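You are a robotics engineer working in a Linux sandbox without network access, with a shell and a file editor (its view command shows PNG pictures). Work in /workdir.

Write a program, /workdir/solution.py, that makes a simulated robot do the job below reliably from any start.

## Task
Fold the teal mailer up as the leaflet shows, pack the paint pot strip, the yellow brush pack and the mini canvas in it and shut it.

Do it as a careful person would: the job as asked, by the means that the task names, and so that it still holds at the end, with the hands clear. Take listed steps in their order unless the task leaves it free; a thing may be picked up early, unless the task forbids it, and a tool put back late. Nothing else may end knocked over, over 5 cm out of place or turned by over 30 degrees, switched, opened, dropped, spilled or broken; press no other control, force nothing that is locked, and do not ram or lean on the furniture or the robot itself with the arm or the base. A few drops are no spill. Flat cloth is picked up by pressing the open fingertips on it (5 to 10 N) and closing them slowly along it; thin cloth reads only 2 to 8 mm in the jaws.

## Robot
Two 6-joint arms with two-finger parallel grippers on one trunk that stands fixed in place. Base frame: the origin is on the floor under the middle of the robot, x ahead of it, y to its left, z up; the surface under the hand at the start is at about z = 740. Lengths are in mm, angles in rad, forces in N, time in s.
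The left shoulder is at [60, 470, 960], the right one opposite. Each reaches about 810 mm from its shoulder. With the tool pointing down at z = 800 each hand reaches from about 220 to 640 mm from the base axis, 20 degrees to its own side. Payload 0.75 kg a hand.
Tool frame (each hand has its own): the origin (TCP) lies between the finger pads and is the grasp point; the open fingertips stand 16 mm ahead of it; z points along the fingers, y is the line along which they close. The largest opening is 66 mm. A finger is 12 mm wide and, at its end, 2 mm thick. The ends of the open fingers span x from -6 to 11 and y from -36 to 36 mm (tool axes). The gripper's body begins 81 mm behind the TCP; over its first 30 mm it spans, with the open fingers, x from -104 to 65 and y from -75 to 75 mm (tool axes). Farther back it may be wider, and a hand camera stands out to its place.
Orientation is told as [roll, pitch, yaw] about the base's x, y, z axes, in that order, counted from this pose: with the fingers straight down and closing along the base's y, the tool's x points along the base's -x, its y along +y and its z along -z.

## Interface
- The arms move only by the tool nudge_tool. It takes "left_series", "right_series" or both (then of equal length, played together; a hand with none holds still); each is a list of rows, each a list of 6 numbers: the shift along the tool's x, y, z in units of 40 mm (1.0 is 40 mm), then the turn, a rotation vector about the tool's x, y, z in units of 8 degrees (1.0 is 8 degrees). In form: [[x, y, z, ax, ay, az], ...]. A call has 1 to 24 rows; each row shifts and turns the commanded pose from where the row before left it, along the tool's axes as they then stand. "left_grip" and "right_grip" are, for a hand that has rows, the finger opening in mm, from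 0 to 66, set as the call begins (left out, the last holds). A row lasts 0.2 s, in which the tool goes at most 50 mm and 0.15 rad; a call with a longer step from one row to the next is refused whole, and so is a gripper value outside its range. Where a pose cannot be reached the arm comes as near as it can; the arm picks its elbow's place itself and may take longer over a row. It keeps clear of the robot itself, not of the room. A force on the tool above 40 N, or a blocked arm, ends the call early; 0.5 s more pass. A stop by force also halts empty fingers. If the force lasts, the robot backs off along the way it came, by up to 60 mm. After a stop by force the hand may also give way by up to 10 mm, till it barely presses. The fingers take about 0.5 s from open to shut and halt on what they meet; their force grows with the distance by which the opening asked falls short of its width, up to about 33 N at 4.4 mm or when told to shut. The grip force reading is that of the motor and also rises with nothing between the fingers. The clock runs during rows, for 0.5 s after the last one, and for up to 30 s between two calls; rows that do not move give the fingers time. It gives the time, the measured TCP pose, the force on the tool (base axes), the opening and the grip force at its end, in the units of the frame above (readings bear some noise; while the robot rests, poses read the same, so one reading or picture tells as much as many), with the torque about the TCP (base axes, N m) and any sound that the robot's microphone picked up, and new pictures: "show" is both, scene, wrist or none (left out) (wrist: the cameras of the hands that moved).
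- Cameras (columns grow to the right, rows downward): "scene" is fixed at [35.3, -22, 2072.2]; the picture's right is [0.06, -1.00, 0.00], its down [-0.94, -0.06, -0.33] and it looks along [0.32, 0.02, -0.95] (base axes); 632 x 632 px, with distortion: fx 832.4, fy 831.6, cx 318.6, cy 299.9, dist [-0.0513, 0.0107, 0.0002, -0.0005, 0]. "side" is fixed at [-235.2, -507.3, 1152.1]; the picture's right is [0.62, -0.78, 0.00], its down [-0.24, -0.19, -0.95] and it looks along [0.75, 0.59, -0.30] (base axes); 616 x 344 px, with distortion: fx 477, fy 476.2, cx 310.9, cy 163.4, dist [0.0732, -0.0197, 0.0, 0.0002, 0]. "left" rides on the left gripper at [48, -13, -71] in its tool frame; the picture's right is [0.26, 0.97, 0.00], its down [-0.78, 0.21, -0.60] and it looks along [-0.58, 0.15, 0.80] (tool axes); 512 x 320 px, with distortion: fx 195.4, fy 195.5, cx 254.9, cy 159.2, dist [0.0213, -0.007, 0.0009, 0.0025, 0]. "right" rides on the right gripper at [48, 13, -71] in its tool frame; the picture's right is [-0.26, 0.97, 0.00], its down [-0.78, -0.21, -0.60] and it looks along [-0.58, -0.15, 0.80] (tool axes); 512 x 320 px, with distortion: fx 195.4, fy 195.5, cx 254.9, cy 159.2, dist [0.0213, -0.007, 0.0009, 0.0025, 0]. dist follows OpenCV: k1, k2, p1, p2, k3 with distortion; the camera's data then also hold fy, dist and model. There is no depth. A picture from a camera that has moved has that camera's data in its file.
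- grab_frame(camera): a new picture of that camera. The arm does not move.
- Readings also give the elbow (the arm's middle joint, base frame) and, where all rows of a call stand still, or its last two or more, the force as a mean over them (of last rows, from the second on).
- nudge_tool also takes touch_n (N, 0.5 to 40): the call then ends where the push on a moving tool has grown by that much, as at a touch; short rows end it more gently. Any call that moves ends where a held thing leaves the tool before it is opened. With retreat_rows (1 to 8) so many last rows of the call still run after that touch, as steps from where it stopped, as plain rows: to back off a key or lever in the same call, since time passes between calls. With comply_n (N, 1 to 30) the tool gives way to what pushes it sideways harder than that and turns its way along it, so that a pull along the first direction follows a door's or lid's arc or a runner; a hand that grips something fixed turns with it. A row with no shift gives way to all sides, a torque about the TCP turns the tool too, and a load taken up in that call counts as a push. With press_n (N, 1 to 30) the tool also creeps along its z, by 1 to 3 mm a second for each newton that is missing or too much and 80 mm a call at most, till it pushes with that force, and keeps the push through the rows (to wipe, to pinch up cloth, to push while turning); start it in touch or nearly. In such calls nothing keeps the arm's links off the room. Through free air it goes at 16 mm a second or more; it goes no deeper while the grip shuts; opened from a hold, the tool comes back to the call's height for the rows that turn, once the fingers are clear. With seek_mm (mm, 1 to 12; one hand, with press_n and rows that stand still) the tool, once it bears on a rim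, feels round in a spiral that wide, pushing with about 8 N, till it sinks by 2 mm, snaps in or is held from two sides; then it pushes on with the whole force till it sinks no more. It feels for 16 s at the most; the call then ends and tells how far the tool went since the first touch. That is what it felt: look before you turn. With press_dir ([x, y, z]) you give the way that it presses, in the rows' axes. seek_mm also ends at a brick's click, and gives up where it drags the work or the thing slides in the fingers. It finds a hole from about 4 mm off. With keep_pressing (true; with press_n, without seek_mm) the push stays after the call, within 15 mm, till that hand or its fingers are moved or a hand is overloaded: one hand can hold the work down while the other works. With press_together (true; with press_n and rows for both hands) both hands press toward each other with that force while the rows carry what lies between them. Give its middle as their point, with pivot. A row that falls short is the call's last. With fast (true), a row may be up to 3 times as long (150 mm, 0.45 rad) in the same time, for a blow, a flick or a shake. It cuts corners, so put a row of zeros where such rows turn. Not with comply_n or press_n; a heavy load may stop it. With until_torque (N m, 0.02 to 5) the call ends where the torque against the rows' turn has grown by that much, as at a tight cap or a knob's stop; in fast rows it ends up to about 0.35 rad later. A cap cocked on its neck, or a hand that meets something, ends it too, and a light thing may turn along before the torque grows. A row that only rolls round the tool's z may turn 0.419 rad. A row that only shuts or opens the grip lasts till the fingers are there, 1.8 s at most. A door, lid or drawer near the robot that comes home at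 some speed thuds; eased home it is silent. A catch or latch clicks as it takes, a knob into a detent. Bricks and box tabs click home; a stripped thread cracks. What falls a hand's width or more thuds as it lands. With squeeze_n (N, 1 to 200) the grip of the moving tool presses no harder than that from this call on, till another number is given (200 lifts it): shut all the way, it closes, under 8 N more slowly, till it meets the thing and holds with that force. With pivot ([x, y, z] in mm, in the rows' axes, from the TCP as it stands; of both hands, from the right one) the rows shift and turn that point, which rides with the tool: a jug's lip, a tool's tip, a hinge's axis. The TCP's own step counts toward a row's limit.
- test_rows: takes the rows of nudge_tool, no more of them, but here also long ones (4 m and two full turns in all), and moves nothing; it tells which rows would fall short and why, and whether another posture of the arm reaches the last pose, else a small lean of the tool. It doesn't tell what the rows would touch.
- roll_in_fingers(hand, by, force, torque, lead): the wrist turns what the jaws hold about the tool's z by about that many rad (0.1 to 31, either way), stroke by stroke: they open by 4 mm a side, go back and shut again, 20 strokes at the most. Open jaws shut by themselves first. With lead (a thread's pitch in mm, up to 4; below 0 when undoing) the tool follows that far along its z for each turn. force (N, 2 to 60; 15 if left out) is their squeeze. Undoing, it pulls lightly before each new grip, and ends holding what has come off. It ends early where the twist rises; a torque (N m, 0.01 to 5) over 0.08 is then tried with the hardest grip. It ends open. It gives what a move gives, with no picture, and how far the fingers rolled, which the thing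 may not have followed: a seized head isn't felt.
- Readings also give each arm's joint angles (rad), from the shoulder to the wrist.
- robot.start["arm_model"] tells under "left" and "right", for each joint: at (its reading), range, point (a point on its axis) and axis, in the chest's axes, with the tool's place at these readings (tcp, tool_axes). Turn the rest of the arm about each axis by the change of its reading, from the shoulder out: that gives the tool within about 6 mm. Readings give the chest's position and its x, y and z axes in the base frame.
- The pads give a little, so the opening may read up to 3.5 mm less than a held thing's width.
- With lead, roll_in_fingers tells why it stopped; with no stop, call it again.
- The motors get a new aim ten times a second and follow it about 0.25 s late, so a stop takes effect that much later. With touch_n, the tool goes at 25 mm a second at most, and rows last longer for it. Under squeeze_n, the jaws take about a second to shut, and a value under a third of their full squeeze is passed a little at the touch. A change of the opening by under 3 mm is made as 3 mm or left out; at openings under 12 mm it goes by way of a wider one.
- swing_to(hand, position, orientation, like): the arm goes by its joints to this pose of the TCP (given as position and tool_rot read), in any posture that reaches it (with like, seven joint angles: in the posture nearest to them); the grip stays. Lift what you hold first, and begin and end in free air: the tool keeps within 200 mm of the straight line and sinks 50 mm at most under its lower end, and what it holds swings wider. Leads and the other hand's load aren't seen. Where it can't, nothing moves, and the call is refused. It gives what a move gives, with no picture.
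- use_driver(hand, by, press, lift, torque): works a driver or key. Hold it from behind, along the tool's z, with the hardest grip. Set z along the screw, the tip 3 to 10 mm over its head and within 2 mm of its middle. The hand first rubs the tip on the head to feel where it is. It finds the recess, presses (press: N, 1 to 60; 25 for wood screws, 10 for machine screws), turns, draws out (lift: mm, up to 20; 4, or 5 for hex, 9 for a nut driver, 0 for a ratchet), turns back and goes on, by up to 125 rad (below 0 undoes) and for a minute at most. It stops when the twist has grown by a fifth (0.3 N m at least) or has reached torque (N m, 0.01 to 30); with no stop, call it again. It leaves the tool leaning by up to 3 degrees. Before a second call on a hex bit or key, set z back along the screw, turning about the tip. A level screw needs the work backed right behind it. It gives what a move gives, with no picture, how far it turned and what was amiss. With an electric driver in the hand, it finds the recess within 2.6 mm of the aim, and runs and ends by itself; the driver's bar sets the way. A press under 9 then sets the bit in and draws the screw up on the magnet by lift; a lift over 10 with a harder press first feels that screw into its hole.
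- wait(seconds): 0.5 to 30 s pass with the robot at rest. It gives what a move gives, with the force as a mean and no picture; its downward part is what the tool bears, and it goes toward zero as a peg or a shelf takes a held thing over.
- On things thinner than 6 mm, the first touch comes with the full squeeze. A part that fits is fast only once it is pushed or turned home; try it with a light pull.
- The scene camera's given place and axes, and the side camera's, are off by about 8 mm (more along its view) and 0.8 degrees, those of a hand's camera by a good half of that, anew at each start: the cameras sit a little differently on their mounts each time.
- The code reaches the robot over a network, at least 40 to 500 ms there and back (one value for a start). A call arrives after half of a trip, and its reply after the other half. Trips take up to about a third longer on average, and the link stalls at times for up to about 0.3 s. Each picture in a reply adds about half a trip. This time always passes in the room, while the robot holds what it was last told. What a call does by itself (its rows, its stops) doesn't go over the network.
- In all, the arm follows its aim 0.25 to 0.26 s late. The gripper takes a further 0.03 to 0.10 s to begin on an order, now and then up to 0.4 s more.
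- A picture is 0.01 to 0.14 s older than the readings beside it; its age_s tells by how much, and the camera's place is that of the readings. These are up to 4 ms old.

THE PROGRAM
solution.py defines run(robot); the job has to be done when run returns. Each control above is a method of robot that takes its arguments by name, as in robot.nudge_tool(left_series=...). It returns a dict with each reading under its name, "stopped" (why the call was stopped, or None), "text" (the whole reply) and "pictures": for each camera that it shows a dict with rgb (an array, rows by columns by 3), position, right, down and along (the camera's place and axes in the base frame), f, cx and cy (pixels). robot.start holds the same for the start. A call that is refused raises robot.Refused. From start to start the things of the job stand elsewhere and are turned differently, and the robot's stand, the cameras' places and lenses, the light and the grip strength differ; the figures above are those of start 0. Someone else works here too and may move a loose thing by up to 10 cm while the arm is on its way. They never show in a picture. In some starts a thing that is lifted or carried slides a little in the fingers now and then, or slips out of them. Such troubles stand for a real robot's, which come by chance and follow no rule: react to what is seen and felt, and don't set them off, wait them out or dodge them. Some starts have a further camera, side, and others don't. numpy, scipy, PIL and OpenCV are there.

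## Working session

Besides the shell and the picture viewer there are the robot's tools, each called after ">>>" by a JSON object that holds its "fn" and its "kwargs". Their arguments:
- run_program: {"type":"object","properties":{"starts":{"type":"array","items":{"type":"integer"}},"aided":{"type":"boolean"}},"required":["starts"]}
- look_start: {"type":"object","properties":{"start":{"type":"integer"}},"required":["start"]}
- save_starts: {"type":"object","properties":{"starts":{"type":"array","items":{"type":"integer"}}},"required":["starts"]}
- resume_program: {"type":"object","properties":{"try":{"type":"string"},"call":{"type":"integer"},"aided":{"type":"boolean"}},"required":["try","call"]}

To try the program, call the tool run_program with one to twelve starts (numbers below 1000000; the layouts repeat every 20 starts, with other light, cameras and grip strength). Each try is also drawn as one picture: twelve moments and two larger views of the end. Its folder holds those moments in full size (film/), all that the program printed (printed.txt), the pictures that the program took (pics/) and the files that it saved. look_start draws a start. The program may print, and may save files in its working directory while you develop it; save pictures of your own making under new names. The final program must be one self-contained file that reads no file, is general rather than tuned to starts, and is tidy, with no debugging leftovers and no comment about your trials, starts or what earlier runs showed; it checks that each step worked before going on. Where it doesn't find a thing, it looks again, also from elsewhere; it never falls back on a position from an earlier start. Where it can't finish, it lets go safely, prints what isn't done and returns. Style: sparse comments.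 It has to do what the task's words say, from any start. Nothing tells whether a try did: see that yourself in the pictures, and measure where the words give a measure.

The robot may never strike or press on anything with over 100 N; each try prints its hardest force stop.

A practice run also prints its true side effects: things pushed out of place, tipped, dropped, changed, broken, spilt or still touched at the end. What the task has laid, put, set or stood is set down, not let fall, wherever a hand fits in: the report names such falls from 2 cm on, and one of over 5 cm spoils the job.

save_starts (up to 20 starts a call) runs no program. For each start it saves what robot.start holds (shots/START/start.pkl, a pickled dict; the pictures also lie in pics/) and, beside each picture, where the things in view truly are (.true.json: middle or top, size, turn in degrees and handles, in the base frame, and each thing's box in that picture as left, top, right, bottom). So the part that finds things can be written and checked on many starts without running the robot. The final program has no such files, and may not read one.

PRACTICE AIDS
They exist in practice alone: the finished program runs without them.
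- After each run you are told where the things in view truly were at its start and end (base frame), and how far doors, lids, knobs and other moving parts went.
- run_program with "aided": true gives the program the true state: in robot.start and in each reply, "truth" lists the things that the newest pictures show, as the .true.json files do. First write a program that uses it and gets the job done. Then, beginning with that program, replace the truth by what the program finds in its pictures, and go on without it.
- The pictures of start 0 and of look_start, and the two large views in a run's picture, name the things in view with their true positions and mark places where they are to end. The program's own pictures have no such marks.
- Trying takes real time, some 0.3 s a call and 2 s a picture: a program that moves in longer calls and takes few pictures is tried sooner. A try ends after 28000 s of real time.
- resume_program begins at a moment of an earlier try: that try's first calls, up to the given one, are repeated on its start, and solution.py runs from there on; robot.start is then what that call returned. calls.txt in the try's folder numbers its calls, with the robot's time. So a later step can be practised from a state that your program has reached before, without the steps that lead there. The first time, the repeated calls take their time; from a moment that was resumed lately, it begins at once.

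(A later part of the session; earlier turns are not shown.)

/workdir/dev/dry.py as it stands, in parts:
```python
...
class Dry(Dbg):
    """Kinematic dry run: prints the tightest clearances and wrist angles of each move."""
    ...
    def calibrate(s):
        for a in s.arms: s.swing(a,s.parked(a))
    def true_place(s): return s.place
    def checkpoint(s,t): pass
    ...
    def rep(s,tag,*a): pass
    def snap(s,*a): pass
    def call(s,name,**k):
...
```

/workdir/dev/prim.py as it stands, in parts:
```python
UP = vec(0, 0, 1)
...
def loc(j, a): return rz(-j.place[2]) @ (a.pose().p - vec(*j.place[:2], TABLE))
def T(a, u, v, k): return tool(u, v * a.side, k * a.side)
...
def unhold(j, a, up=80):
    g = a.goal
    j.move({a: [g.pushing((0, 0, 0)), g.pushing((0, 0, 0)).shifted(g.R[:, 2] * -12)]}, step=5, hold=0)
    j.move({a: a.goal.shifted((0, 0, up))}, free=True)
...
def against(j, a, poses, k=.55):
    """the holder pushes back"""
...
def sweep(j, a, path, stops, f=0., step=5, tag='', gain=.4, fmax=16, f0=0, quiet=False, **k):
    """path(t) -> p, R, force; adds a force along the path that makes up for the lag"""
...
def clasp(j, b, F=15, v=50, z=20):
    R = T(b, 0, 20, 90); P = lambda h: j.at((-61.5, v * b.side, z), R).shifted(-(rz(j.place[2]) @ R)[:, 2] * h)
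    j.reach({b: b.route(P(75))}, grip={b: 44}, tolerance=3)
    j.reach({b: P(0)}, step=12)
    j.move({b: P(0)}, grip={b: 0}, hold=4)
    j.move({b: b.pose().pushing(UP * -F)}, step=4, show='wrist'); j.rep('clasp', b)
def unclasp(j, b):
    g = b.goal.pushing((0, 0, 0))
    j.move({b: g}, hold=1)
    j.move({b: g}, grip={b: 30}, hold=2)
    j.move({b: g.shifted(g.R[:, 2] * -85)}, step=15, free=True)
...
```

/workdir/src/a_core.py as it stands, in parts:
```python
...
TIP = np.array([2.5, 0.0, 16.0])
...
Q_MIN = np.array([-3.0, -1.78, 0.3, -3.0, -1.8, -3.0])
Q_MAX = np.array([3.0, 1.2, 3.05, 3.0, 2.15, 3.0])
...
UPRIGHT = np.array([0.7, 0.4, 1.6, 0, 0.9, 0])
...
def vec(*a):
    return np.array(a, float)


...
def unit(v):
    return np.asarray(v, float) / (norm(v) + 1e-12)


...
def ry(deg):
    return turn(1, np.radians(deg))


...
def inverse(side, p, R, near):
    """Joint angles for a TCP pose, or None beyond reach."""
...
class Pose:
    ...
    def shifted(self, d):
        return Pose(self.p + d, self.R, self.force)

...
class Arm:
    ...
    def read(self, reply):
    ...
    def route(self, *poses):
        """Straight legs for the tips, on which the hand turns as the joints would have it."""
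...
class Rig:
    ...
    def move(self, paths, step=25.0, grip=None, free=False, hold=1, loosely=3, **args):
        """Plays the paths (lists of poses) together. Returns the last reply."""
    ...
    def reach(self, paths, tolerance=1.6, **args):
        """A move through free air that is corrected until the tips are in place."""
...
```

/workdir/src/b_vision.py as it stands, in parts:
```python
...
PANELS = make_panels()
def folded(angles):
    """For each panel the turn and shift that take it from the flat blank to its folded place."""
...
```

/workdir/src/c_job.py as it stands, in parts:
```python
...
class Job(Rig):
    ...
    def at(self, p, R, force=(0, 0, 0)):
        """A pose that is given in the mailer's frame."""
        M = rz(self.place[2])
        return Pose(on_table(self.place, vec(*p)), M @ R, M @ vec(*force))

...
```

>>> {"fn": "resume_program", "kwargs": {"try": "052_start16", "call": 262, "aided": true}}

```text
start 16: the program ran to its end; ended at 689 s after 46 calls; force stops 0; side effects: none; picture: runs/053_start16/film.png
truly, at the start (base frame, mm): teal mailer middle [350.0, -20.0, 741.0], turned -93.0 degrees; paint pot strip middle [442.0, 382.0, 749.0], turned 10.0 degrees; teal mailer inside top [354.0, -20.0, 743.0], turned -93.0 degrees; yellow brush pack middle [593.0, -249.0, 748.0], turned 50.0 degrees; mini canvas middle [454.0, -358.0, 748.0], turned 92.0 degrees; teal mailer left wall top middle [360.0, 146.0, 741.0], turned to 0.0 degrees (shut 90.0, open 0.0); teal mailer left inner wall middle [362.0, 178.0, 741.0], turned to 0.0 degrees (shut 90.0, open 0.0); teal mailer left outer wall middle [358.0, 113.0, 741.0], turned to 0.0 degrees (shut 90.0, open 0.0); teal mailer left back ear middle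 [447.0, 102.0, 741.0], turned to 0.0 degrees (shut 90.0, open 0.0); teal mailer left front ear middle [268.0, 112.0, 741.0], turned to -0.0 degrees (shut 90.0, open 0.0); teal mailer left lid wing middle [538.0, 83.0, 741.0], turned to 0.0 degrees (shut 90.0, open 0.0); teal mailer back wall middle [441.0, -25.0, 741.0], turned to -0.0 degrees (shut 90.0, open 0.0); teal mailer right wall top middle [341.0, -185.0, 741.0], turned to 0.0 degrees (shut 90.0, open 0.0); teal mailer right inner wall middle [339.0, -218.0, 741.0], turned to 0.0 degrees (shut 90.0, open 0.0); teal mailer right outer wall middle [343.0, -153.0, 741.0], turned to 0.0 degrees (shut 90.0, open 0.0); teal mailer right back ear middle [433.0, -152.0, 741.0], turned to 0.0 degrees (shut 90.0, open 0.0)
truly, at the end (base frame, mm): teal mailer middle [414.0, 12.0, 741.0], turned -93.0 degrees; paint pot strip middle [440.0, 352.0, 749.0], turned 10.0 degrees; teal mailer inside top [418.0, 11.0, 743.0], turned -93.0 degrees; yellow brush pack middle [593.0, -249.0, 748.0], turned 50.0 degrees; mini canvas middle [454.0, -358.0, 748.0], turned 92.0 degrees; teal mailer left front ear middle [386.0, 114.0, 770.0], turned to 89.5 degrees (shut 90.0, open 0.0); teal mailer right wall top middle [408.0, -88.0, 801.0], turned to 80.9 degrees (shut 90.0, open 0.0); teal mailer left wall top middle [420.0, 112.0, 801.0], turned to 81.4 degrees (shut 90.0, open 0.0); teal mailer front wall middle [353.0, 15.0, 771.0], turned to 89.7 degrees (shut 90.0, open 0.0); teal mailer right lid wing middle [470.0, -106.0, 862.0], turned to 0.2 degrees (shut 90.0, open 0.0); teal mailer right outer wall middle [408.0, -92.0, 771.0], turned to 89.6 degrees (shut 90.0, open 0.0); teal mailer right inner wall middle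 [408.0, -85.0, 773.0], turned to 98.3 degrees (shut 90.0, open 0.0); teal mailer left outer wall middle [420.0, 115.0, 771.0], turned to 89.6 degrees (shut 90.0, open 0.0); teal mailer left inner wall middle [420.0, 108.0, 773.0], turned to 97.9 degrees (shut 90.0, open 0.0); teal mailer left lid wing middle [482.0, 121.0, 862.0], turned to 4.4 degrees (shut 90.0, open 0.0); teal mailer tuck flap middle [478.0, 8.0, 946.0], turned to -0.9 degrees (shut 90.0, open 0.0)
truly, parts that move: teal mailer left wall top turns from 90 (shut) to 0 (open) degrees: 0 at the start, 0 to 99.5 on the way, 81.4 at the end; teal mailer left inner wall turns from 90 (shut) to 0 (open) degrees: 0 at the start, 0 to 106.8 on the way, 97.9 at the end; teal mailer left outer wall turns from 90 (shut) to 0 (open) degrees: 0 at the start, 0 to 90.4 on the way, 89.6 at the end; teal mailer left back ear turns from 90 (shut) to 0 (open) degrees: 0 at the start, 0 to 89.5 on the way, 89.5 at the end; teal mailer left front ear turns from 90 (shut) to 0 (open) degrees: -0 at the start, -0 to 90 on the way, 89.5 at the end; teal mailer left lid wing turns from 90 (shut) to 0 (open) degrees: 0 at the start, 0 to 4.5 on the way, 4.4 at the end; teal mailer back wall turns from 90 (shut) to 0 (open) degrees: -0 at the start, -0 to 89.3 on the way, 89.3 at the end; teal mailer right wall top turns from 90 (shut) to 0 (open) degrees: 0 at the start, 0 to 99.7 on the way, 80.9 at the end
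50.4  19. ] e[-1.3  0.4 -0.6] F[ 2 -1 18] w2 | box [-1.  -0.1  0. ] t0 z1 bw=88 fw=90 liw=98 low=90 lwt=81 rfe=81 riw=1
281 snap box [-2.1  0.9  0. ] t6 z13 bw=88 fw=90 liw=98 low=90 lwt=81 rfe=81 riw=1 row=1 rwt=1
281 tipped L [-62.2  51.9  26.5] e[-2.  -0.6 -2.2] F[ 4 -4 -3] w2 | box [-2.1  0.9  0. ] t6 z13 bw=88 fw=90 liw=98 low=90 lwt=81 rfe=81 riw=1 row=1 rwt=1
282 scoop R [  -8.  -213.6   12.6] e[ 2.  -0.2  0. ] F[-3 -2  2] w0 | box [-2.1  0.9  0. ] t6 z13 fw=90 liw=98 low=90 lwt=81 rbe=83 rfe=81 riw=1 row=1 rwt=1
283 down R [  -7.8 -208.1   37.6] e[ 2.2 -3.1 -0.7] F[ 4  0 -4] w0 | L [-60.5  51.3  19. ] e[-0.3  1.3 -0.6] F[ 0  0 17] w2 | box [0.9 2.1 0. ] t1 z1 fw=90 liw=98 low=90 lwt=81 rbe=83 rfe=81 riw=8 row=16 rwt=9
284 roll R [ -9.1 -86.6  97.1] e[ 0.8 -0.5 -0. ] F[-2 -6  2] w0 | box [0.9 2.1 0. ] t0 z0 fw=89 liw=98 low=90 lwt=81 rbe=90 rfe=90 riw=7 row=90 rwt=23
285 roll R [ -9.1 -92.3  89.8] e[0.4 3.9 4.8] F[-2 -3  4] w50 | box [0.9 2.1 0. ] t0 z0 fw=89 liw=98 low=90 lwt=81 rbe=90 rfe=90 riw=12 row=90 rwt=43
286 roll R [ -9.4 -90.1  77.7] e[0.6 3.5 3.7] F[-2 -4  3] w64 | box [0.9 2.1 0. ] t0 z0 fw=89 liw=98 low=90 lwt=81 rbe=90 rfe=90 riw=12 row=89 rwt=65
287 roll R [ -9.7 -86.   56.6] e[0.3 1.9 1.7] F[-2 -5  3] w63 | box [0.9 2.1 0. ] t0 z0 fw=89 liw=98 low=90 lwt=81 rbe=90 rfe=90 riw=11 row=90 rwt=90
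292 shut R [ -7.6 -95.7  17.6] e[0.4 0.8 0.6] F[2 4 0] w16 | box [0.9 1.1 0. ] t0 z0 fw=90 liw=98 low=90 lwt=81 rbe=90 rfe=90 riw=97 row=90 rwt=74
293 rock R [ -8.2 -98.1  18.5] e[-0.2  0.9  0.5] F[ 4  7 -4] w14 | box [0. 0. 1.] t0 z1 fw=90 liw=98 low=90 lwt=81 rbe=90 rfe=90 riw=110 row=90 rwt=65
294 rock R [  -7.2 -100.8   16.7] e[ 0.8 -2.  -1.3] F[-5 -7  3] w8 | box [0. 0. 1.] t0 z0 bw=88 fw=90 liw=98 low=90 lwt=81 rbe=90 rfe=90 riw=105 row=90 rwt=75
295 SOUND heard: click, click
295 down R [  -6.6 -101.6   12.9] e[ 0.6 -0.8 -3.8] F[ 2  2 21] w9 | box [0. 0. 1.] t0 z0 bw=89 fw=90 liw=98 low=90 lwt=81 rbe=90 rfe=90 riw=100 row=90 rwt=81
298 up R [ -26.6 -102.    99. ] e[ 1.4 -1.1 -1. ] F[ 0  0 -3] w30 | box [0. 0. 1.] t0 z0 fw=90 liw=98 low=90 lwt=81 rbe=90 rfe=90 riw=98 row=90 rwt=81
300 press R [  -3.3 -102.2   63.3] e[-0.3 -1.4  0.3] F[-3 -2 27] w0 | box [0. 0. 1.] t0 z0 fw=90 liw=98 low=90 lwt=81 rbe=90 rfe=90 riw=98 row=90 rwt=81
301 up box [ 0.1 -1.   1. ] t0 z0 bw=89 fw=90 liw=98 low=90 lwt=81 rbe=90 rfe=90 riw=98 row=90 rwt=81
308 snap box [ 1.1 -0.9  1. ] t0 z0 fw=90 liw=98 low=90 lwt=81 rfe=90 riw=98 row=90 rwt=81
308 checkpoint tray
```

```bash
cd /workdir; ls runs/053_start16/pics | tail; python3 -c "
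import cv2,glob
a=cv2.imread(sorted(glob.glob('runs/053_start16/pics/*scene.png'))[-1]); b=cv2.imread(sorted(glob.glob('runs/053_start16/pics/*side.png'))[-1])
a=cv2.resize(a[150:450,100:530],None,fx=2,fy=2,interpolation=cv2.INTER_CUBIC); import numpy as np
b=cv2.resize(b,(860,480)); cv2.imwrite('tmp/v.png',np.vstack([a,b]))"
```

```text
355_right.json
355_right.png
358_right.json
358_right.png
359_right.json
359_right.png
365_scene.json
365_scene.png
366_side.json
366_side.png
```

View /workdir/tmp/v.png

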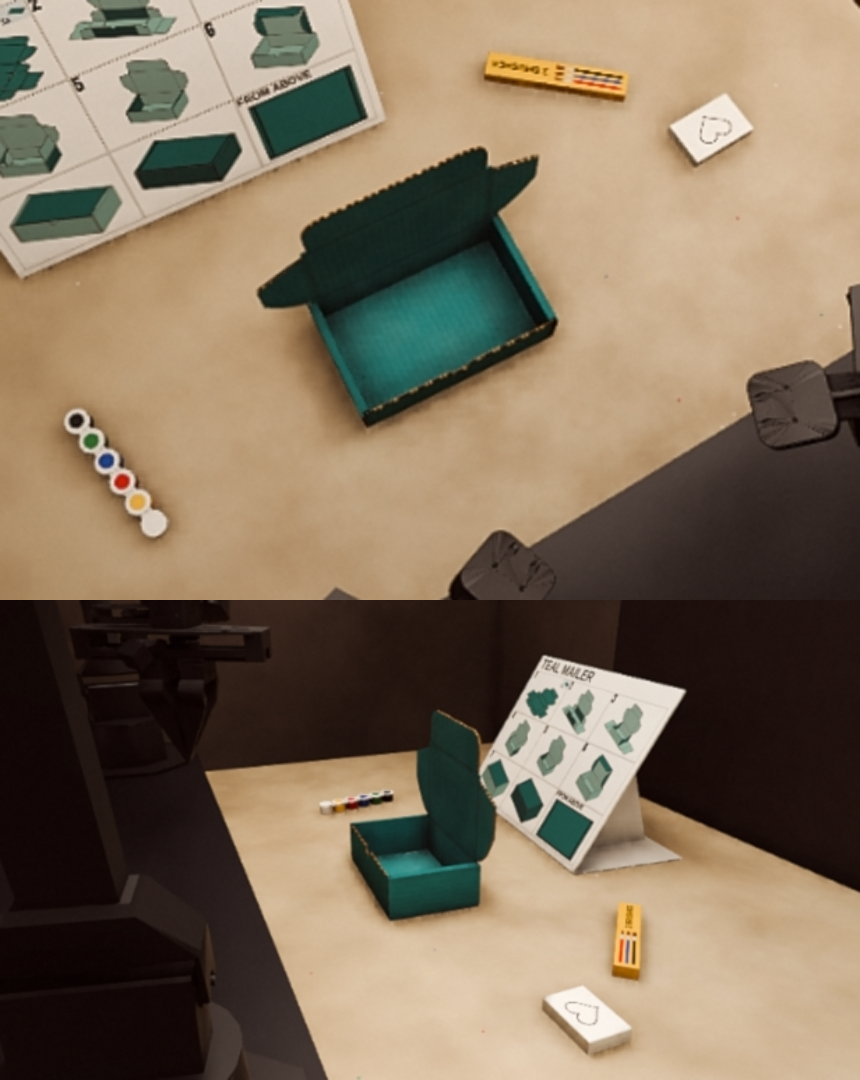

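```bash
cd /workdir; cat >> dev/prim.py <<'E'
def lidat(name, u, v, z=1.35, **k):
    ang = {'back wall': 90, 'lid': k.get('th', 0), 'tuck flap': k.get('ph', 0), 'left lid wing': k.get('w', 0), 'right lid wing': k.get('w', 0)}
    M, o = folded(ang)[name]; return M @ vec(u, v, z) + o, M
def tuck(j, a, top=115, lam=50, F=4):
    s = a.side
    def path(t, back=0):
        p, M = lidat('tuck flap', 256, 55 * s, th=np.interp(t, [0, 40], [0, -4]), ph=t)
        R = M @ ry(90) @ T(a, 0, lam, -90)
        return p - R[:, 2] * back, R, UP * -F * min(t / 30, 1)
    j.reach({a: a.route(j.at(*path(0, 85)))}, grip={a: 44}, tolerance=3)
    j.reach({a: j.at(*path(0))}, step=12)
    j.move({a: a.goal}, grip={a: 0}, hold=4, show='wrist'); j.rep('pinch', a)
    sweep(j, a, path, [0, 25, 55, 85, top], f=0, step=5, tag='tuck', fmax=0, show='wrist')
    j.call('wait', seconds=4)
    sweep(j, a, lambda t: path(t)[:2] + (UP * 0,), [top, top * .6], f=0, step=5, tag='tuck', fmax=0, show='wrist')
    j.move({a: a.goal}, grip={a: 30}, hold=2)
    j.move({a: j.at(*path(top * .6, 80)[:2])}, step=15, free=True, show='wrist'); j.rep('off')
def wing(j, a, top=142, dwell=4):
    s = a.side; name = a.name + ' lid wing'
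    def path(t):
        R = T(a, np.interp(t, [20, 100], [8, -15]), np.interp(t, [40, 100], [50, 58]), -90)
        p, M = lidat(name, 176, s * np.interp(t, [30, 80], [131, 128]), w=max(t, 0), th=np.interp(t, [0, 30, 80, 140], [0, 5, 1, -3])); n = -M[:, 2]
        return p + n * (1.35 + 2 * abs(n @ R[:, 1]) + 6 * abs(n @ R[:, 0])) - vec(1, 0, 0) * min(t, 0), R, UP * 0
    p, R, _ = path(-20)
    j.reach({a: a.route(j.at(p - R[:, 2] * 50 + UP * 30, R)) + [j.at(p, R)]}, grip={a: 0}, tolerance=3)
    sweep(j, a, path, [-20, 10, 35, 65, 100, 125, top], f=2, step=6, tag=name, fmax=7, show='wrist')
    j.call('wait', seconds=dwell)
    sweep(j, a, path, [top, 66], f=0, step=10, tag='back', fmax=0, show='wrist')
    j.move({a: a.goal.shifted(a.goal.R[:, 2] * -70)}, free=True)
E
cat > dev/x31.py <<'E'
def experiment(j):
    L, R = j.arms
    j.mute = [n for n in PANELS if 'wall' in n or 'ear' in n]
    a, b = L, R
    j.move({a: a.route(j.at((-40, 200 * a.side, 270), T(a, 0, 30, -90))), b: b.route(j.at((-62, 100 * b.side, 130), T(b, 0, 20, 90)))}, free=True)
    clasp(j, b, z=30)
    tuck(j, a)
    j.move({a: a.route(j.at((20, 230 * a.side, 200), T(a, 0, 45, -90)))}, free=True)
    wing(j, a)
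    unclasp(j, b); j.snap('scene'); j.place = j.true_place()
    a, b = R, L
    j.move({a: a.route(j.at((-20, 230 * a.side, 180), T(a, 0, 45, -90))), b: b.route(j.at((-62, 110 * b.side, 130), T(b, 0, 20, 90)))}, free=True)
    clasp(j, b, z=30)
    wing(j, a)
    unclasp(j, b); j.snap('scene', 'side'); j.place = j.true_place()
    j.checkpoint('flaps')
E
dev/mk x31; python3 dev/dry.py "[(414,12,-3)]" "{'back wall':90}" | awk '{k=$2 $3; if(k!=p)print; p=k}'; dev/mk x31 runs/053_start16/state_tray.txt
```

```text
9 tuck 900 L.f+1/tuck flap -1 L.f-1/tuck flap -1 L.f+1/lid 8 
10 sweep 742 L.f+1/tuck flap -8 L.f-1/tuck flap -1 L.f+1/lid 6 
10 a pose is out of the left arm's reach [('experiment', 1039), ('tuck', 901), ('sweep', 742), ('move', 261)]
```

```bash
cd /workdir; dev/mk x31; cat > /tmp/s.py <<'E'
import sys; sys.argv=['x']; __name__='d'
exec(open('/workdir/dev/dry.py').read())
j=Dry((414,12,-3)); j.calibrate(); a=j.left
for lam,k,v in ((50,-90,55),(50,90,55),(75,-90,60),(75,90,60),(25,90,55),(25,-90,55),(90,90,70),(90,-90,70)):
    q=UPRIGHT; print(lam,k)
    for t in (0,30,60,90,120):
        p,M=lidat('tuck flap',256,v,ph=t); R=M@ry(90)@T(a,0,lam,k); P=j.at(p,R)
        q=inverse(1,P.p-P.R@TIP,P.R,q); print('   ',t,np.degrees(q).round())
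print(np.degrees(Q_MIN),np.degrees(Q_MAX))
E
python3 /tmp/s.py
```

```text
50 -90
    0 [ 30.  32.  78.  55.  57. -90.]
    30 [  34.   22.  100.   77.   30. -134.]
    60 [  39.   22.  114.  146.   31. -222.]
    90 [  41.   32.  118.  166.   61. -263.]
    120 [  39.   47.  110.  163.   87. -287.]
50 90
    0 [29. 32. 79. 55. 57. 89.]
    30 [ 34.  23. 100.  78.  30.  45.]
    60 [ 38.  23. 114. 145.  32. -41.]
    90 [ 40.  32. 118. 165.  61. -83.]
    120 [  38.   47.  110.  162.   87. -107.]
75 -90
    0 [  24.   36.   89.   89.   64. -122.]
    30 [  26.   32.   99.  101.   59. -161.]
    60 [  28.   33.  106.  115.   60. -203.]
    90 [  28.   37.  107.  124.   68. -241.]
    120 [  28.   44.  104.  126.   77. -273.]
75 90
    0 [24. 37. 89. 90. 64. 57.]
    30 [ 26.  33.  98. 101.  59.  18.]
    60 [ 27.  33. 105. 114.  60. -23.]
    90 [ 28.  37. 106. 124.  68. -61.]
    120 [ 27.  44. 103. 126.  77. -92.]
25 90
    0 [ 36.  37.  59.  22.  71. 118.]
    30 [ 44.  22.  91.   3.  29. 122.]
    60 [  52.   20.  110. -123.   22.  238.]
    90 [  55.   34.  116. -150.   63.  255.]
    120 [  52.   53.  105. -162.   96.  249.]
25 -90
    0 [ 37.  38.  58.  22.  71. -61.]
    30 [ 45.  22.  90.   2.  30. -57.]
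    60 [  52.   21.  110. -121.   22.   57.]
    90 [  55.   34.  115. -149.   63.   74.]
    120 [  52.   53.  104. -161.   96.   68.]
90 90
    0 [ 22.  43.  91. 104.  76.  45.]
    30 [ 23.  42.  93. 104.  76.  14.]
    60 [ 23.  42.  94. 104.  76. -18.]
    90 [ 23.  43.  94. 105.  77. -49.]
    120 [ 23.  44.  93. 105.  77. -79.]
90 -90
    0 [  22.   42.   91.  103.   76. -135.]
    30 [  23.   41.   93.  104.   76. -166.]
    60 [  23.   41.   95.  105.   76. -198.]
    90 [  23.   42.   95.  105.   77. -229.]
    120 [  23.   44.   95.  105.   77. -260.]
[-171.9 -102.    17.2 -171.9 -103.1 -171.9] [171.9  68.8 174.8 171.9 123.2 171.9]
```

```bash
cd /workdir; sed -i 's/def tuck(j, a, top=115, lam=50, F=4)/def tuck(j, a, top=115, lam=66, F=4)/; s/R = M @ ry(90) @ T(a, 0, lam, -90)/R = M @ ry(90) @ T(a, 0, lam, 90)/; s/lidat(.tuck flap., 256, 55 \* s/lidat("tuck flap", 262, 58 * s/' dev/prim.py; sed -i 's/(-40, 200 \* a.side, 270), T(a, 0, 30, -90)/(-20, 200 * a.side, 260), T(a, 0, 50, 60)/' dev/x31.py; dev/mk x31; python3 dev/dry.py "[(414,12,-3)]" "{'back wall':90}" | awk '{k=$2 $3; if(k!=p)print; p=k}'; dev/mk x31 runs/053_start16/state_tray.txt
```

```text
9 tuck 900 L.f-1/tuck flap -1 L.f+1/tuck flap -1 
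10 sweep 742 L.f-1/tuck flap -7 L.f+1/tuck flap -0 
16 tuck 904 L.f-1/tuck flap -3 L.f+1/lid 10 L.f+1/tuck flap 10 
17 tuck 905 L.f-1/tuck flap 1 
21 sweep 742 L.f+1/left lid wing -5 L.f-1/left lid wing -1 
done (414, 12, -3) 51
```

>>> {"fn": "resume_program", "kwargs": {"try": "053_start16", "call": 308, "aided": true}}

```text
start 16: the program ran to its end; ended at 816 s after 55 calls; force stops 0; side effects: none; picture: runs/054_start16/film.png
truly, at the start (base frame, mm): teal mailer middle [350.0, -20.0, 741.0], turned -93.0 degrees; paint pot strip middle [442.0, 382.0, 749.0], turned 10.0 degrees; teal mailer inside top [354.0, -20.0, 743.0], turned -93.0 degrees; yellow brush pack middle [593.0, -249.0, 748.0], turned 50.0 degrees; mini canvas middle [454.0, -358.0, 748.0], turned 92.0 degrees; teal mailer left wall top middle [360.0, 146.0, 741.0], turned to 0.0 degrees (shut 90.0, open 0.0); teal mailer left inner wall middle [362.0, 178.0, 741.0], turned to 0.0 degrees (shut 90.0, open 0.0); teal mailer left outer wall middle [358.0, 113.0, 741.0], turned to 0.0 degrees (shut 90.0, open 0.0); teal mailer left back ear middle [447.0, 102.0, 741.0], turned to 0.0 degrees (shut 90.0, open 0.0); teal mailer left front ear middle [268.0, 112.0, 741.0], turned to -0.0 degrees (shut 90.0, open 0.0); teal mailer left lid wing middle [538.0, 83.0, 741.0], turned to 0.0 degrees (shut 90.0, open 0.0); teal mailer back wall middle [441.0, -25.0, 741.0], turned to -0.0 degrees (shut 90.0, open 0.0); teal mailer right wall top middle [341.0, -185.0, 741.0], turned to 0.0 degrees (shut 90.0, open 0.0); teal mailer right inner wall middle [339.0, -218.0, 741.0], turned to 0.0 degrees (shut 90.0, open 0.0); teal mailer right outer wall middle [343.0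, -153.0, 741.0], turned to 0.0 degrees (shut 90.0, open 0.0); teal mailer right back ear middle [433.0, -152.0, 741.0], turned to 0.0 degrees (shut 90.0, open 0.0)
truly, at the end (base frame, mm): teal mailer middle [420.0, 10.0, 741.0], turned -94.0 degrees; paint pot strip middle [440.0, 352.0, 749.0], turned 10.0 degrees; teal mailer inside top [424.0, 10.0, 743.0], turned -94.0 degrees; yellow brush pack middle [593.0, -249.0, 748.0], turned 50.0 degrees; mini canvas middle [454.0, -358.0, 748.0], turned 92.0 degrees; teal mailer left wall top middle [427.0, 110.0, 801.0], turned to 81.5 degrees (shut 90.0, open 0.0); teal mailer right lid wing middle [456.0, -89.0, 862.0], turned to 78.8 degrees (shut 90.0, open 0.0); teal mailer left front ear middle [393.0, 112.0, 770.0], turned to 89.5 degrees (shut 90.0, open 0.0); teal mailer left lid wing middle [470.0, 105.0, 862.0], turned to 73.1 degrees (shut 90.0, open 0.0); teal mailer left inner wall middle [427.0, 106.0, 772.0], turned to 97.7 degrees (shut 90.0, open 0.0); teal mailer left outer wall middle [427.0, 113.0, 771.0], turned to 89.6 degrees (shut 90.0, open 0.0); teal mailer front wall middle [359.0, 14.0, 771.0], turned to 90.0 degrees (shut 90.0, open 0.0); teal mailer right wall top middle [412.0, -90.0, 801.0], turned to 81.0 degrees (shut 90.0, open 0.0); teal mailer tuck flap middle [463.0, 7.0, 932.0], turned to 64.5 degrees (shut 90.0, open 0.0); teal mailer lid middle [484.0, 5.0, 860.0], turned to -1.1 degrees (shut 90.0, open 0.0); teal mailer right outer wall middle [412.0, -93.0, 771.0], turned to 89.6 degrees (shut 90.0, open 0.0)
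truly, parts that move: teal mailer left wall top turns from 90 (shut) to 0 (open) degrees: 0 at the start, 0 to 81.5 on the way, 81.5 at the end; teal mailer left inner wall turns from 90 (shut) to 0 (open) degrees: 0 at the start, 0 to 98.1 on the way, 97.7 at the end; teal mailer left outer wall turns from 90 (shut) to 0 (open) degrees: 0 at the start, 0 to 90.4 on the way, 89.6 at the end; teal mailer left back ear turns from 90 (shut) to 0 (open) degrees: 0 at the start, 0 to 89.5 on the way, 89.5 at the end; teal mailer left front ear turns from 90 (shut) to 0 (open) degrees: -0 at the start, -0 to 90 on the way, 89.5 at the end; teal mailer left lid wing turns from 90 (shut) to 0 (open) degrees: 0 at the start, 0 to 131.7 on the way, 73.1 at the end; teal mailer back wall turns from 90 (shut) to 0 (open) degrees: -0 at the start, -0 to 91 on the way, 89.2 at the end; teal mailer right wall top turns from 90 (shut) to 0 (open) degrees: 0 at the start, 0 to 99.7 on the way, 81 at the end
t0 z0 llw=4 tf=50
321 tuck 85 f 0.0 lag 2.7 L [ 48.2  58.3 185.9] e[-0.1  0.3  2.7] F[0 0 7] w2 | box [3.  0.2 0. ] t0 z0 llw=4 lid=1 tf=80
322 tuck 115 f 0.0 lag 2.6 L [ 50.9  58.1 175.3] e[1.4 0.1 3.4] F[-4  4  7] w2 | box [3.  0.2 0. ] t0 z0 llw=4 tf=112
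324 tuck 69 f 0.0 lag 1.4 L [ 50.8  58.2 190.2] e[0.7 0.2 1.2] F[-2  2  0] w2 | box [3.  0.2 0. ] t0 z0 llw=4 tf=67
326 off box [3.  0.2 0. ] t0 z1 llw=4 tf=65
330 left lid wing 10 f 2.0 lag -1.7 L [ 55.  129.  114.5] e[-1.5 -2.  -1.3] F[ 8 -2 -2] w0 | box [2.9 1.2 0. ] t0 z1 llw=19
331 left lid wing 35 f 1.3 lag 3.5 L [ 41.5 128.6 114.6] e[2.7 2.2 0.4] F[ 6  0 -1] w0 | box [1.9 1.1 0. ] t1 z2 llw=29
332 left lid wing 65 f 2.7 lag 4.7 L [ 31.  116.5 113.1] e[ 2.7  3.9 -1.5] F[6 1 0] w0 | box [1.9 1.1 0. ] t1 z2 llw=55 lid=4
333 left lid wing 100 f 4.6 lag -3.4 L [ 22.2  86.2 116.2] e[-3.4 -4.   0.2] F[1 0 2] w0 | box [ 5.  -0.7 -2. ] t0 z1 llw=100
334 left lid wing 125 f 3.2 lag -1.2 L [ 31.8  73.8 117.6] e[ 0.4 -1.1  0.7] F[-5  5  3] w0 | box [ 5.1 -1.7 -2. ] t0 z1 llw=118 lid=-1
335 left lid wing 142 f 2.8 lag 0.2 L [ 38.9  66.  117.9] e[-0.3 -0.1  0.8] F[-5  4  1] w0 | box [ 5.1 -1.7 -2. ] t0 z1 llw=130 lid=-2 tf=65
337 back 66 f 0.0 lag 1.8 L [ 29.4 113.3 113.6] e[ 1.4  1.3 -1. ] F[-4  2  1] w0 | box [ 5.1 -1.7 -2. ] t0 z1 llw=76 lid=-1
342 snap box [ 4.  -0.8 -1. ] t0 z0 llw=76 lid=-1 tf=65
348 clasp L [-60.4  49.5  29.3] e[-0.6  1.1 -1. ] F[ 0  0 18] w2 | box [-0.1  1.   0. ] t0 z1 llw=76 lid=-1
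350 right lid wing 10 f 2.0 lag 1.8 R [  58.3 -132.3  115.5] e[ 1.8 -1.3 -0.2] F[ 6  1 -2] w0 | box [-1.  -0.1 -1. ] t0 z1 llw=75 rlw=10
351 right lid wing 35 f 2.7 lag 4.8 R [  42.6 -129.2  115.5] e[ 3.8 -2.8  1.3] F[ 8  0 -1] w0 | box [-0.9 -1.1 -2. ] t0 z1 llw=73 rlw=28
352 right lid wing 65 f 4.6 lag -0.1 R [  29.  -112.3  115.3] e[0.7 0.3 0.7] F[ 6  0 -3] w0 | box [-0.9 -1.1 -2. ] t0 z1 lid=1 rlw=65
353 right lid wing 100 f 4.6 lag -5.6 R [ 20.7 -83.9 118.5] e[-4.9  6.3  2.4] F[ 1 -1  1] w0 | box [0.9 1.1 0. ] t0 z1 lid=-1 rlw=104
354 right lid wing 125 f 2.4 lag -1.0 R [ 30.7 -73.2 117.3] e[-0.8  1.7  0.3] F[-3 -4  0] w0 | box [0.9 1.1 0. ] t0 z1 lid=-2 rlw=122
355 right lid wing 142 f 2.0 lag 0.4 R [ 37.3 -64.6 117.8] e[-1.9  1.4  0.7] F[-5 -4  1] w0 | box [0.9 1.1 0. ] t0 z0 lid=-3 rlw=136 tf=65
357 back 66 f 0.0 lag -0.7 R [  28.8 -111.   115.8] e[0.7 1.  1.2] F[-4 -2  1] w0 | box [0.9 1.1 0. ] t0 z1 lid=-1 rlw=79
363 snap box [ 2.1 -0.9  0. ] t0 z0 llw=73 lid=-1 rlw=79 tf=64
363 checkpoint flaps
```

```bash
cd /workdir; cat >> dev/prim.py <<'E'
def pin(j, b, u=15, F=18):
    R = T(b, 0, 48, 0); P = lambda z, f=0: j.at((u, 99.5 * b.side, z), R, (0, 0, -f))
    j.reach({b: b.route(j.at((u, 150 * b.side, 130), R)) + [P(76)]}, grip={b: 0})
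    j.move({b: [P(65, 5), P(64, F)]}, step=4, hold=2); j.rep('pin', b)
def shut(j, a, v=-25):
    s = a.side
    def path(t, rho=32):
        th, ph = np.interp(t, [0, 1, 2, 3, 4, 5, 6], [0, 6, 22, 42, 58, 68, 77]), np.interp(t, [0, 1, 2, 3, 4, 5, 6], [40, 85, 105, 116, 122, 120, 112])
        p, M = lidat('tuck flap', 240.2 + np.interp(t, [3, 6], [30, 24]), v * s, th=th, ph=ph); n = -M[:, 2]
        R = T(a, np.interp(t, [1, 4.5], [-10, -52]), 20, 0)
        return p + n * (1.35 + 2 * abs(n @ R[:, 1]) + 6 * abs(n @ R[:, 0])), R, n
    p, R, n = path(0)
    j.reach({a: a.route(j.at(p + vec(-20, 0, 30), R)) + [j.at(p, R)]}, grip={a: 0}, tolerance=3)
    f = 0; g = 0
    for t in range(1, 7):
        ps = []
        for x in np.linspace(t - 1, t, 6)[1:]:
            p, R, n = path(x); ps.append(j.at(p, R, -n * (np.interp(x, [.5, 2, 4, 6], [0, 4, 6, 5]) + f) + unit(path(x)[0] - path(x - .1)[0]) * g))
        j.move(against(j, a, ps), step=10, hold=1, show='wrist'); j.snap('scene')
        e = loc(j, a) - p; f = np.clip(f + .3 * e @ n, -3, 6); g = np.clip(g - .3 * e @ unit(p - path(t - .1)[0]), 0, 3)
        j.rep('shut %d f %.1f g %.1f' % (t, f, g), a)
    j.checkpoint('in')
    j.call('wait', seconds=3)
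    j.move(against(j, a, [j.at(p + vec(-6, 0, 0), R, UP * -1), j.at(p + vec(-25, 0, 3), R)]), step=4, show='wrist'); j.snap('scene')
    R = T(a, -15, 20, 0)
    j.move({a: [j.at((-80, 0, 135), R), j.at((-42, 0, 125), R)]}, step=15); j.snap('scene')
    j.move({a: [j.at((-46, 0, 75), R, UP * -3), j.at((-46, 0, 63), R, UP * -8)]}, step=5, hold=2, show='wrist'); j.snap('scene'); j.rep('down', a)
    j.move({a: j.at((-46, 0, 62), R, UP * -18)}, step=5, hold=12, show='wrist'); j.snap('scene'); j.rep('down', a)
    j.move({a: [j.at((-46, 0, 66), R), j.at((-80, 100, 140), R)]}, step=10); j.snap('scene')
E
cat > dev/x32.py <<'E'
def experiment(j):
    L, R = j.arms
    j.mute = [n for n in PANELS if 'wall' in n or 'ear' in n]
    a, b = L, R
    j.move({a: a.route(j.at((-90, 80 * a.side, 240), T(a, -10, 20, 0)))}, free=True)
    pin(j, b)
    shut(j, a)
    unhold(j, b)
    j.call('wait', seconds=20); j.snap('scene', 'side')
E
dev/mk x32; python3 dev/dry.py "[(420,10,-4)]" | awk '{k=$2 $3; if(k!=p)print; p=k}'; dev/mk x32 runs/054_start16/state_flaps.txt
```

```text
13 shut 943   left J5min 25 jump 19 elbow 87 J46 151
done (420, 10, -4) 19
```

>>> {"fn": "resume_program", "kwargs": {"try": "054_start16", "call": 363, "aided": true}}

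```text
start 16: the program ran to its end; ended at 898 s after 33 calls; force stops 0; side effects: none; picture: runs/055_start16/film.png
truly, at the start (base frame, mm): teal mailer middle [350.0, -20.0, 741.0], turned -93.0 degrees; paint pot strip middle [442.0, 382.0, 749.0], turned 10.0 degrees; teal mailer inside top [354.0, -20.0, 743.0], turned -93.0 degrees; yellow brush pack middle [593.0, -249.0, 748.0], turned 50.0 degrees; mini canvas middle [454.0, -358.0, 748.0], turned 92.0 degrees; teal mailer left wall top middle [360.0, 146.0, 741.0], turned to 0.0 degrees (shut 90.0, open 0.0); teal mailer left inner wall middle [362.0, 178.0, 741.0], turned to 0.0 degrees (shut 90.0, open 0.0); teal mailer left outer wall middle [358.0, 113.0, 741.0], turned to 0.0 degrees (shut 90.0, open 0.0); teal mailer left back ear middle [447.0, 102.0, 741.0], turned to 0.0 degrees (shut 90.0, open 0.0); teal mailer left front ear middle [268.0, 112.0, 741.0], turned to -0.0 degrees (shut 90.0, open 0.0); teal mailer left lid wing middle [538.0, 83.0, 741.0], turned to 0.0 degrees (shut 90.0, open 0.0); teal mailer back wall middle [441.0, -25.0, 741.0], turned to -0.0 degrees (shut 90.0, open 0.0); teal mailer right wall top middle [341.0, -185.0, 741.0], turned to 0.0 degrees (shut 90.0, open 0.0); teal mailer right inner wall middle [339.0, -218.0, 741.0], turned to 0.0 degrees (shut 90.0, open 0.0); teal mailer right outer wall middle [343.0, -153.0, 741.0], turned to 0.0 degrees (shut 90.0, open 0.0); teal mailer right back ear middle [433.0, -152.0, 741.0], turned to 0.0 degrees (shut 90.0, open 0.0)
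truly, at the end (base frame, mm): teal mailer middle [421.0, 11.0, 741.0], turned -94.0 degrees; paint pot strip middle [440.0, 352.0, 749.0], turned 10.0 degrees; teal mailer inside top [425.0, 11.0, 743.0], turned -94.0 degrees; yellow brush pack middle [593.0, -249.0, 748.0], turned 50.0 degrees; mini canvas middle [454.0, -358.0, 748.0], turned 92.0 degrees; teal mailer right lid wing middle [447.0, -88.0, 859.0], turned to 78.7 degrees (shut 90.0, open 0.0); teal mailer right wall top middle [413.0, -89.0, 801.0], turned to 81.6 degrees (shut 90.0, open 0.0); teal mailer left lid wing middle [461.0, 107.0, 859.0], turned to 70.8 degrees (shut 90.0, open 0.0); teal mailer tuck flap middle [444.0, 9.0, 928.0], turned to 65.0 degrees (shut 90.0, open 0.0); teal mailer left wall top middle [428.0, 111.0, 801.0], turned to 81.5 degrees (shut 90.0, open 0.0); teal mailer left front ear middle [393.0, 113.0, 770.0], turned to 89.5 degrees (shut 90.0, open 0.0); teal mailer lid middle [475.0, 7.0, 860.0], turned to 5.9 degrees (shut 90.0, open 0.0); teal mailer right inner wall middle [414.0, -85.0, 772.0], turned to 97.7 degrees (shut 90.0, open 0.0); teal mailer right outer wall middle [413.0, -92.0, 771.0], turned to 89.6 degrees (shut 90.0, open 0.0); teal mailer left inner wall middle [427.0, 107.0, 772.0], turned to 97.7 degrees (shut 90.0, open 0.0); teal mailer left outer wall middle [428.0, 114.0, 771.0], turned to 89.6 degrees (shut 90.0, open 0.0)
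truly, parts that move: teal mailer left wall top turns from 90 (shut) to 0 (open) degrees: 0 at the start, 0 to 81.5 on the way, 81.5 at the end; teal mailer left inner wall turns from 90 (shut) to 0 (open) degrees: 0 at the start, 0 to 97.9 on the way, 97.7 at the end; teal mailer left outer wall turns from 90 (shut) to 0 (open) degrees: 0 at the start, 0 to 89.6 on the way, 89.6 at the end; teal mailer left back ear turns from 90 (shut) to 0 (open) degrees: 0 at the start, 0 to 0 on the way, 0 at the end; teal mailer left front ear turns from 90 (shut) to 0 (open) degrees: -0 at the start, -0 to 89.5 on the way, 89.5 at the end; teal mailer left lid wing turns from 90 (shut) to 0 (open) degrees: 0 at the start, 0 to 131.7 on the way, 70.8 at the end; teal mailer back wall turns from 90 (shut) to 0 (open) degrees: -0 at the start, -0 to 91.3 on the way, 90.4 at the end; teal mailer right wall top turns from 90 (shut) to 0 (open) degrees: 0 at the start, 0 to 81.6 on the way, 81.6 at the end
367 pin R [ 13.9 -99.3  64.5] e[-1.1  0.2  0.5] F[ 0 -2 20] w0 | box [0. 0. 0.] t0 z0 llw=73 lid=-1 rlw=79 tf=64
370 snap box [0. 0. 0.] t0 z0 llw=73 lid=5 rlw=79 tf=84
370 shut 1 f 1.1 g 1.0 L [ 19.1 -26.8 185.5] e[ 0.2 -1.8  3.7] F[ 7 -7  3] w0 | box [0. 0. 0.] t0 z0 llw=73 lid=5 rlw=79 tf=84
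372 snap box [0. 0. 0.] t0 z0 llw=73 lid=19 rlw=79 tf=101
372 shut 2 f 2.1 g 2.5 L [ -8.1 -26.4 161.4] e[ 1.4 -1.4  5.3] F[ 4 -5  4] w0 | box [0. 0. 0.] t0 z0 llw=73 lid=19 rlw=79 tf=101
374 snap box [0. 0. 0.] t0 z0 llw=71 lid=4 rlw=79 tf=65
374 shut 3 f -0.1 g 2.0 L [-28.7 -20.2 118.5] e[ 6.   4.8 -4.9] F[ 0 -1  2] w0 | box [0. 0. 0.] t0 z0 llw=71 lid=4 rlw=79 tf=65
376 snap box [0. 0. 0.] t0 z0 llw=71 lid=4 rlw=79 tf=65
376 shut 4 f -2.3 g 2.7 L [-38.7 -21.7  96.2] e[7.2 3.3 0.4] F[0 0 3] w0 | box [0. 0. 0.] t0 z0 llw=71 lid=4 rlw=79 tf=65
378 snap box [0. 0. 0.] t0 z0 lid=4 rlw=79 tf=65
378 shut 5 f -3.0 g 2.7 L [-48.8 -22.8  77.8] e[ 2.9  2.2 -0.8] F[ 1 -1  1] w0 | box [0. 0. 0.] t0 z0 lid=4 rlw=79 tf=65
380 snap box [0. 0. 0.] t0 z0 lid=4 rlw=79
380 shut 6 f -3.0 g 3.0 L [-53.8 -22.9  66.5] e[3.5 2.1 3.9] F[ 1 -1  4] w0 | box [0. 0. 0.] t0 z0 lid=4 rlw=79
380 checkpoint in
383 snap box [0. 0. 0.] t0 z0 lid=4 rlw=79
385 snap box [0. 0. 0.] t0 z0 llw=71 lid=4 rlw=79 tf=65
387 snap box [0. 0. 0.] t0 z0 lid=6 rlw=79
387 down L [-51.1   2.3  55.4] e[-5.1  2.3 -7.6] F[0 0 5] w0 | box [0. 0. 0.] t0 z0 lid=6 rlw=79
389 snap box [0. 0. 0.] t0 z0 lid=6 rlw=79
389 down L [-51.4   2.2  55.1] e[-5.4  2.2 -6.9] F[ 0  0 16] w0 | box [0. 0. 0.] t0 z0 lid=6 rlw=79
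391 snap box [0. 0. 0.] t0 z0 llw=71 lid=6 rlw=79
396 snap box [0.9 1.1 0. ] t0 z0 llw=71 lid=6 rlw=79 tf=65
```

```bash
cd /workdir; python3 - <<'E'
s=open('dev/prim.py').read()
s=s.replace("def wing(j, a, top=142, dwell=4):","def wing(j, a, top=164, dwell=4):").replace("[-20, 10, 35, 65, 100, 125, top], f=2, step=6, tag=name, fmax=7, show='wrist')","[-20, 10, 35, 65, 100, 130, 150, top], f=2, step=6, tag=name, fmax=7, quiet=True); j.snap(a.name)").replace("sweep(j, a, path, [top, 66], f=0, step=10, tag='back', fmax=0, show='wrist')","sweep(j, a, path, [top, 72], f=0, step=10, tag='back', fmax=0, show='wrist')")
s=s[:s.index('def shut(j')]+'''def lower(j, a, v=-25, top=84):
    s = a.side
    def path(t):
        p, M = lidat('lid', 120.4 + 100, v * s, th=t); n = -M[:, 2]
        R = T(a, np.interp(t, [0, 60], [22, -5]), 20, -60)
        return p + n * (1.35 + 2 * abs(n @ R[:, 1]) + 6 * abs(n @ R[:, 0])), R, UP * 0
    p, R, _ = path(-12)
    j.reach({a: a.route(j.at((-20, 60 * s, 245), R), j.at(p + vec(10, 0, 85), R)) + [j.at(p, R)]}, grip={a: 0}, tolerance=3)
    sweep(j, a, path, [-12, 12, 28, 45, 65, top], f=2, step=4, tag='lid', fmax=6, show='wrist')
    j.call('wait', seconds=5); j.snap('scene')
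    sweep(j, a, path, [top, 35], f=0, step=8, tag='lid', fmax=0, show='wrist')
    j.move({a: a.route(a.goal.shifted((0, 0, 30)), j.at((-110, 20 * s, 175), T(a, -25, 25, -30)))}, free=True); j.snap('scene')
def shut(j, a, v=-25):
    s = a.side; K = [0, 1, 2, 3, 4]
    def path(t):
        th, ph = np.interp(t, K, [46, 52, 57, 66, 77]), np.interp(t, K, [40, 88, 120, 122, 112])
        p, M = lidat('tuck flap', 240.2 + np.interp(t, [2, 4], [31, 24]), v * s, th=th, ph=ph); n = -M[:, 2]
        R = T(a, np.interp(t, [0, 2.5], [-25, -48]), 30, -30)
        return p + n * (1.35 + 2 * abs(n @ R[:, 1]) + 6 * abs(n @ R[:, 0])), R, n
    p, R, n = path(0)
    j.reach({a: a.route(j.at(p + vec(-20, 0, 25), R)) + [j.at(p, R)]}, grip={a: 0}, tolerance=3)
    f = 0; g = 0
    for t in K[1:]:
        ps = []
        for x in np.linspace(t - 1, t, 6)[1:]:
            p, R, n = path(x); ps.append(j.at(p, R, -n * (np.interp(x, [.5, 2, 4], [0, 5, 4]) + f) + unit(path(x)[0] - path(x - .1)[0]) * g))
        j.move(against(j, a, ps), step=10, hold=1); j.snap('scene'); j.lines.pop()
        e = loc(j, a) - p; f = np.clip(f + .3 * e @ n, -3, 6); g = np.clip(g - .3 * e @ unit(p - path(t - .1)[0]), 0, 3)
        j.rep('shut %d f %.1f g %.1f' % (t, f, g), a)
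    j.checkpoint('in')
    j.call('wait', seconds=3)
    j.move(against(j, a, [j.at(p + vec(-6, 0, 0), R, UP * -1), j.at(p + vec(-25, 0, 3), R)]), step=4, show='wrist'); j.snap('scene')
    R = T(a, -15, 20, -30)
    j.move({a: [j.at((-80, 0, 135), R), j.at((-42, 0, 125), R)]}, step=15); j.snap('scene')
    j.move({a: [j.at((-42, 0, 75), R, UP * -3), j.at((-42, 0, 63), R, UP * -8)]}, step=5, hold=2); j.snap('scene'); j.rep('down', a)
    j.move({a: j.at((-42, 0, 62), R, UP * -18)}, step=5, hold=12); j.snap('scene'); j.rep('down', a)
    j.move({a: [j.at((-42, 0, 66), R), j.at((-80, 100, 140), R)]}, step=10); j.snap('scene')
'''
open('dev/prim.py','w').write(s)
E
cat > dev/x33.py <<'E'
def experiment(j):
    L, R = j.arms
    j.mute = [n for n in PANELS if 'wall' in n or 'ear' in n]
    for a, b in ((R, L), (L, R)):
        j.move({a: a.route(j.at((-20, 230 * a.side, 180), T(a, 0, 45, -90))), b: b.route(j.at((-62, 110 * b.side, 130), T(b, 0, 20, 90)))}, free=True)
        clasp(j, b, z=30)
        wing(j, a)
        unclasp(j, b); j.snap('scene'); j.place = j.true_place()
    j.checkpoint('flaps')
    a, b = L, R
    j.move({a: a.route(j.at((-70, 180 * a.side, 240), T(a, 0, 20, -60)))}, free=True)
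    pin(j, b)
    lower(j, a)
    j.checkpoint('low')
    shut(j, a)
    unhold(j, b)
    j.call('wait', seconds=20); j.snap('scene', 'side')
E
dev/mk x33; python3 dev/dry.py "[(420,10,-4)]" | awk '{k=$2 $3; if(k!=p)print; p=k}'; dev/mk x33 runs/054_start16/state_flaps.txt
```

```text
43 a pose is out of the left arm's reach [('experiment', 1086), ('lower', 929), ('route', 169)]
```

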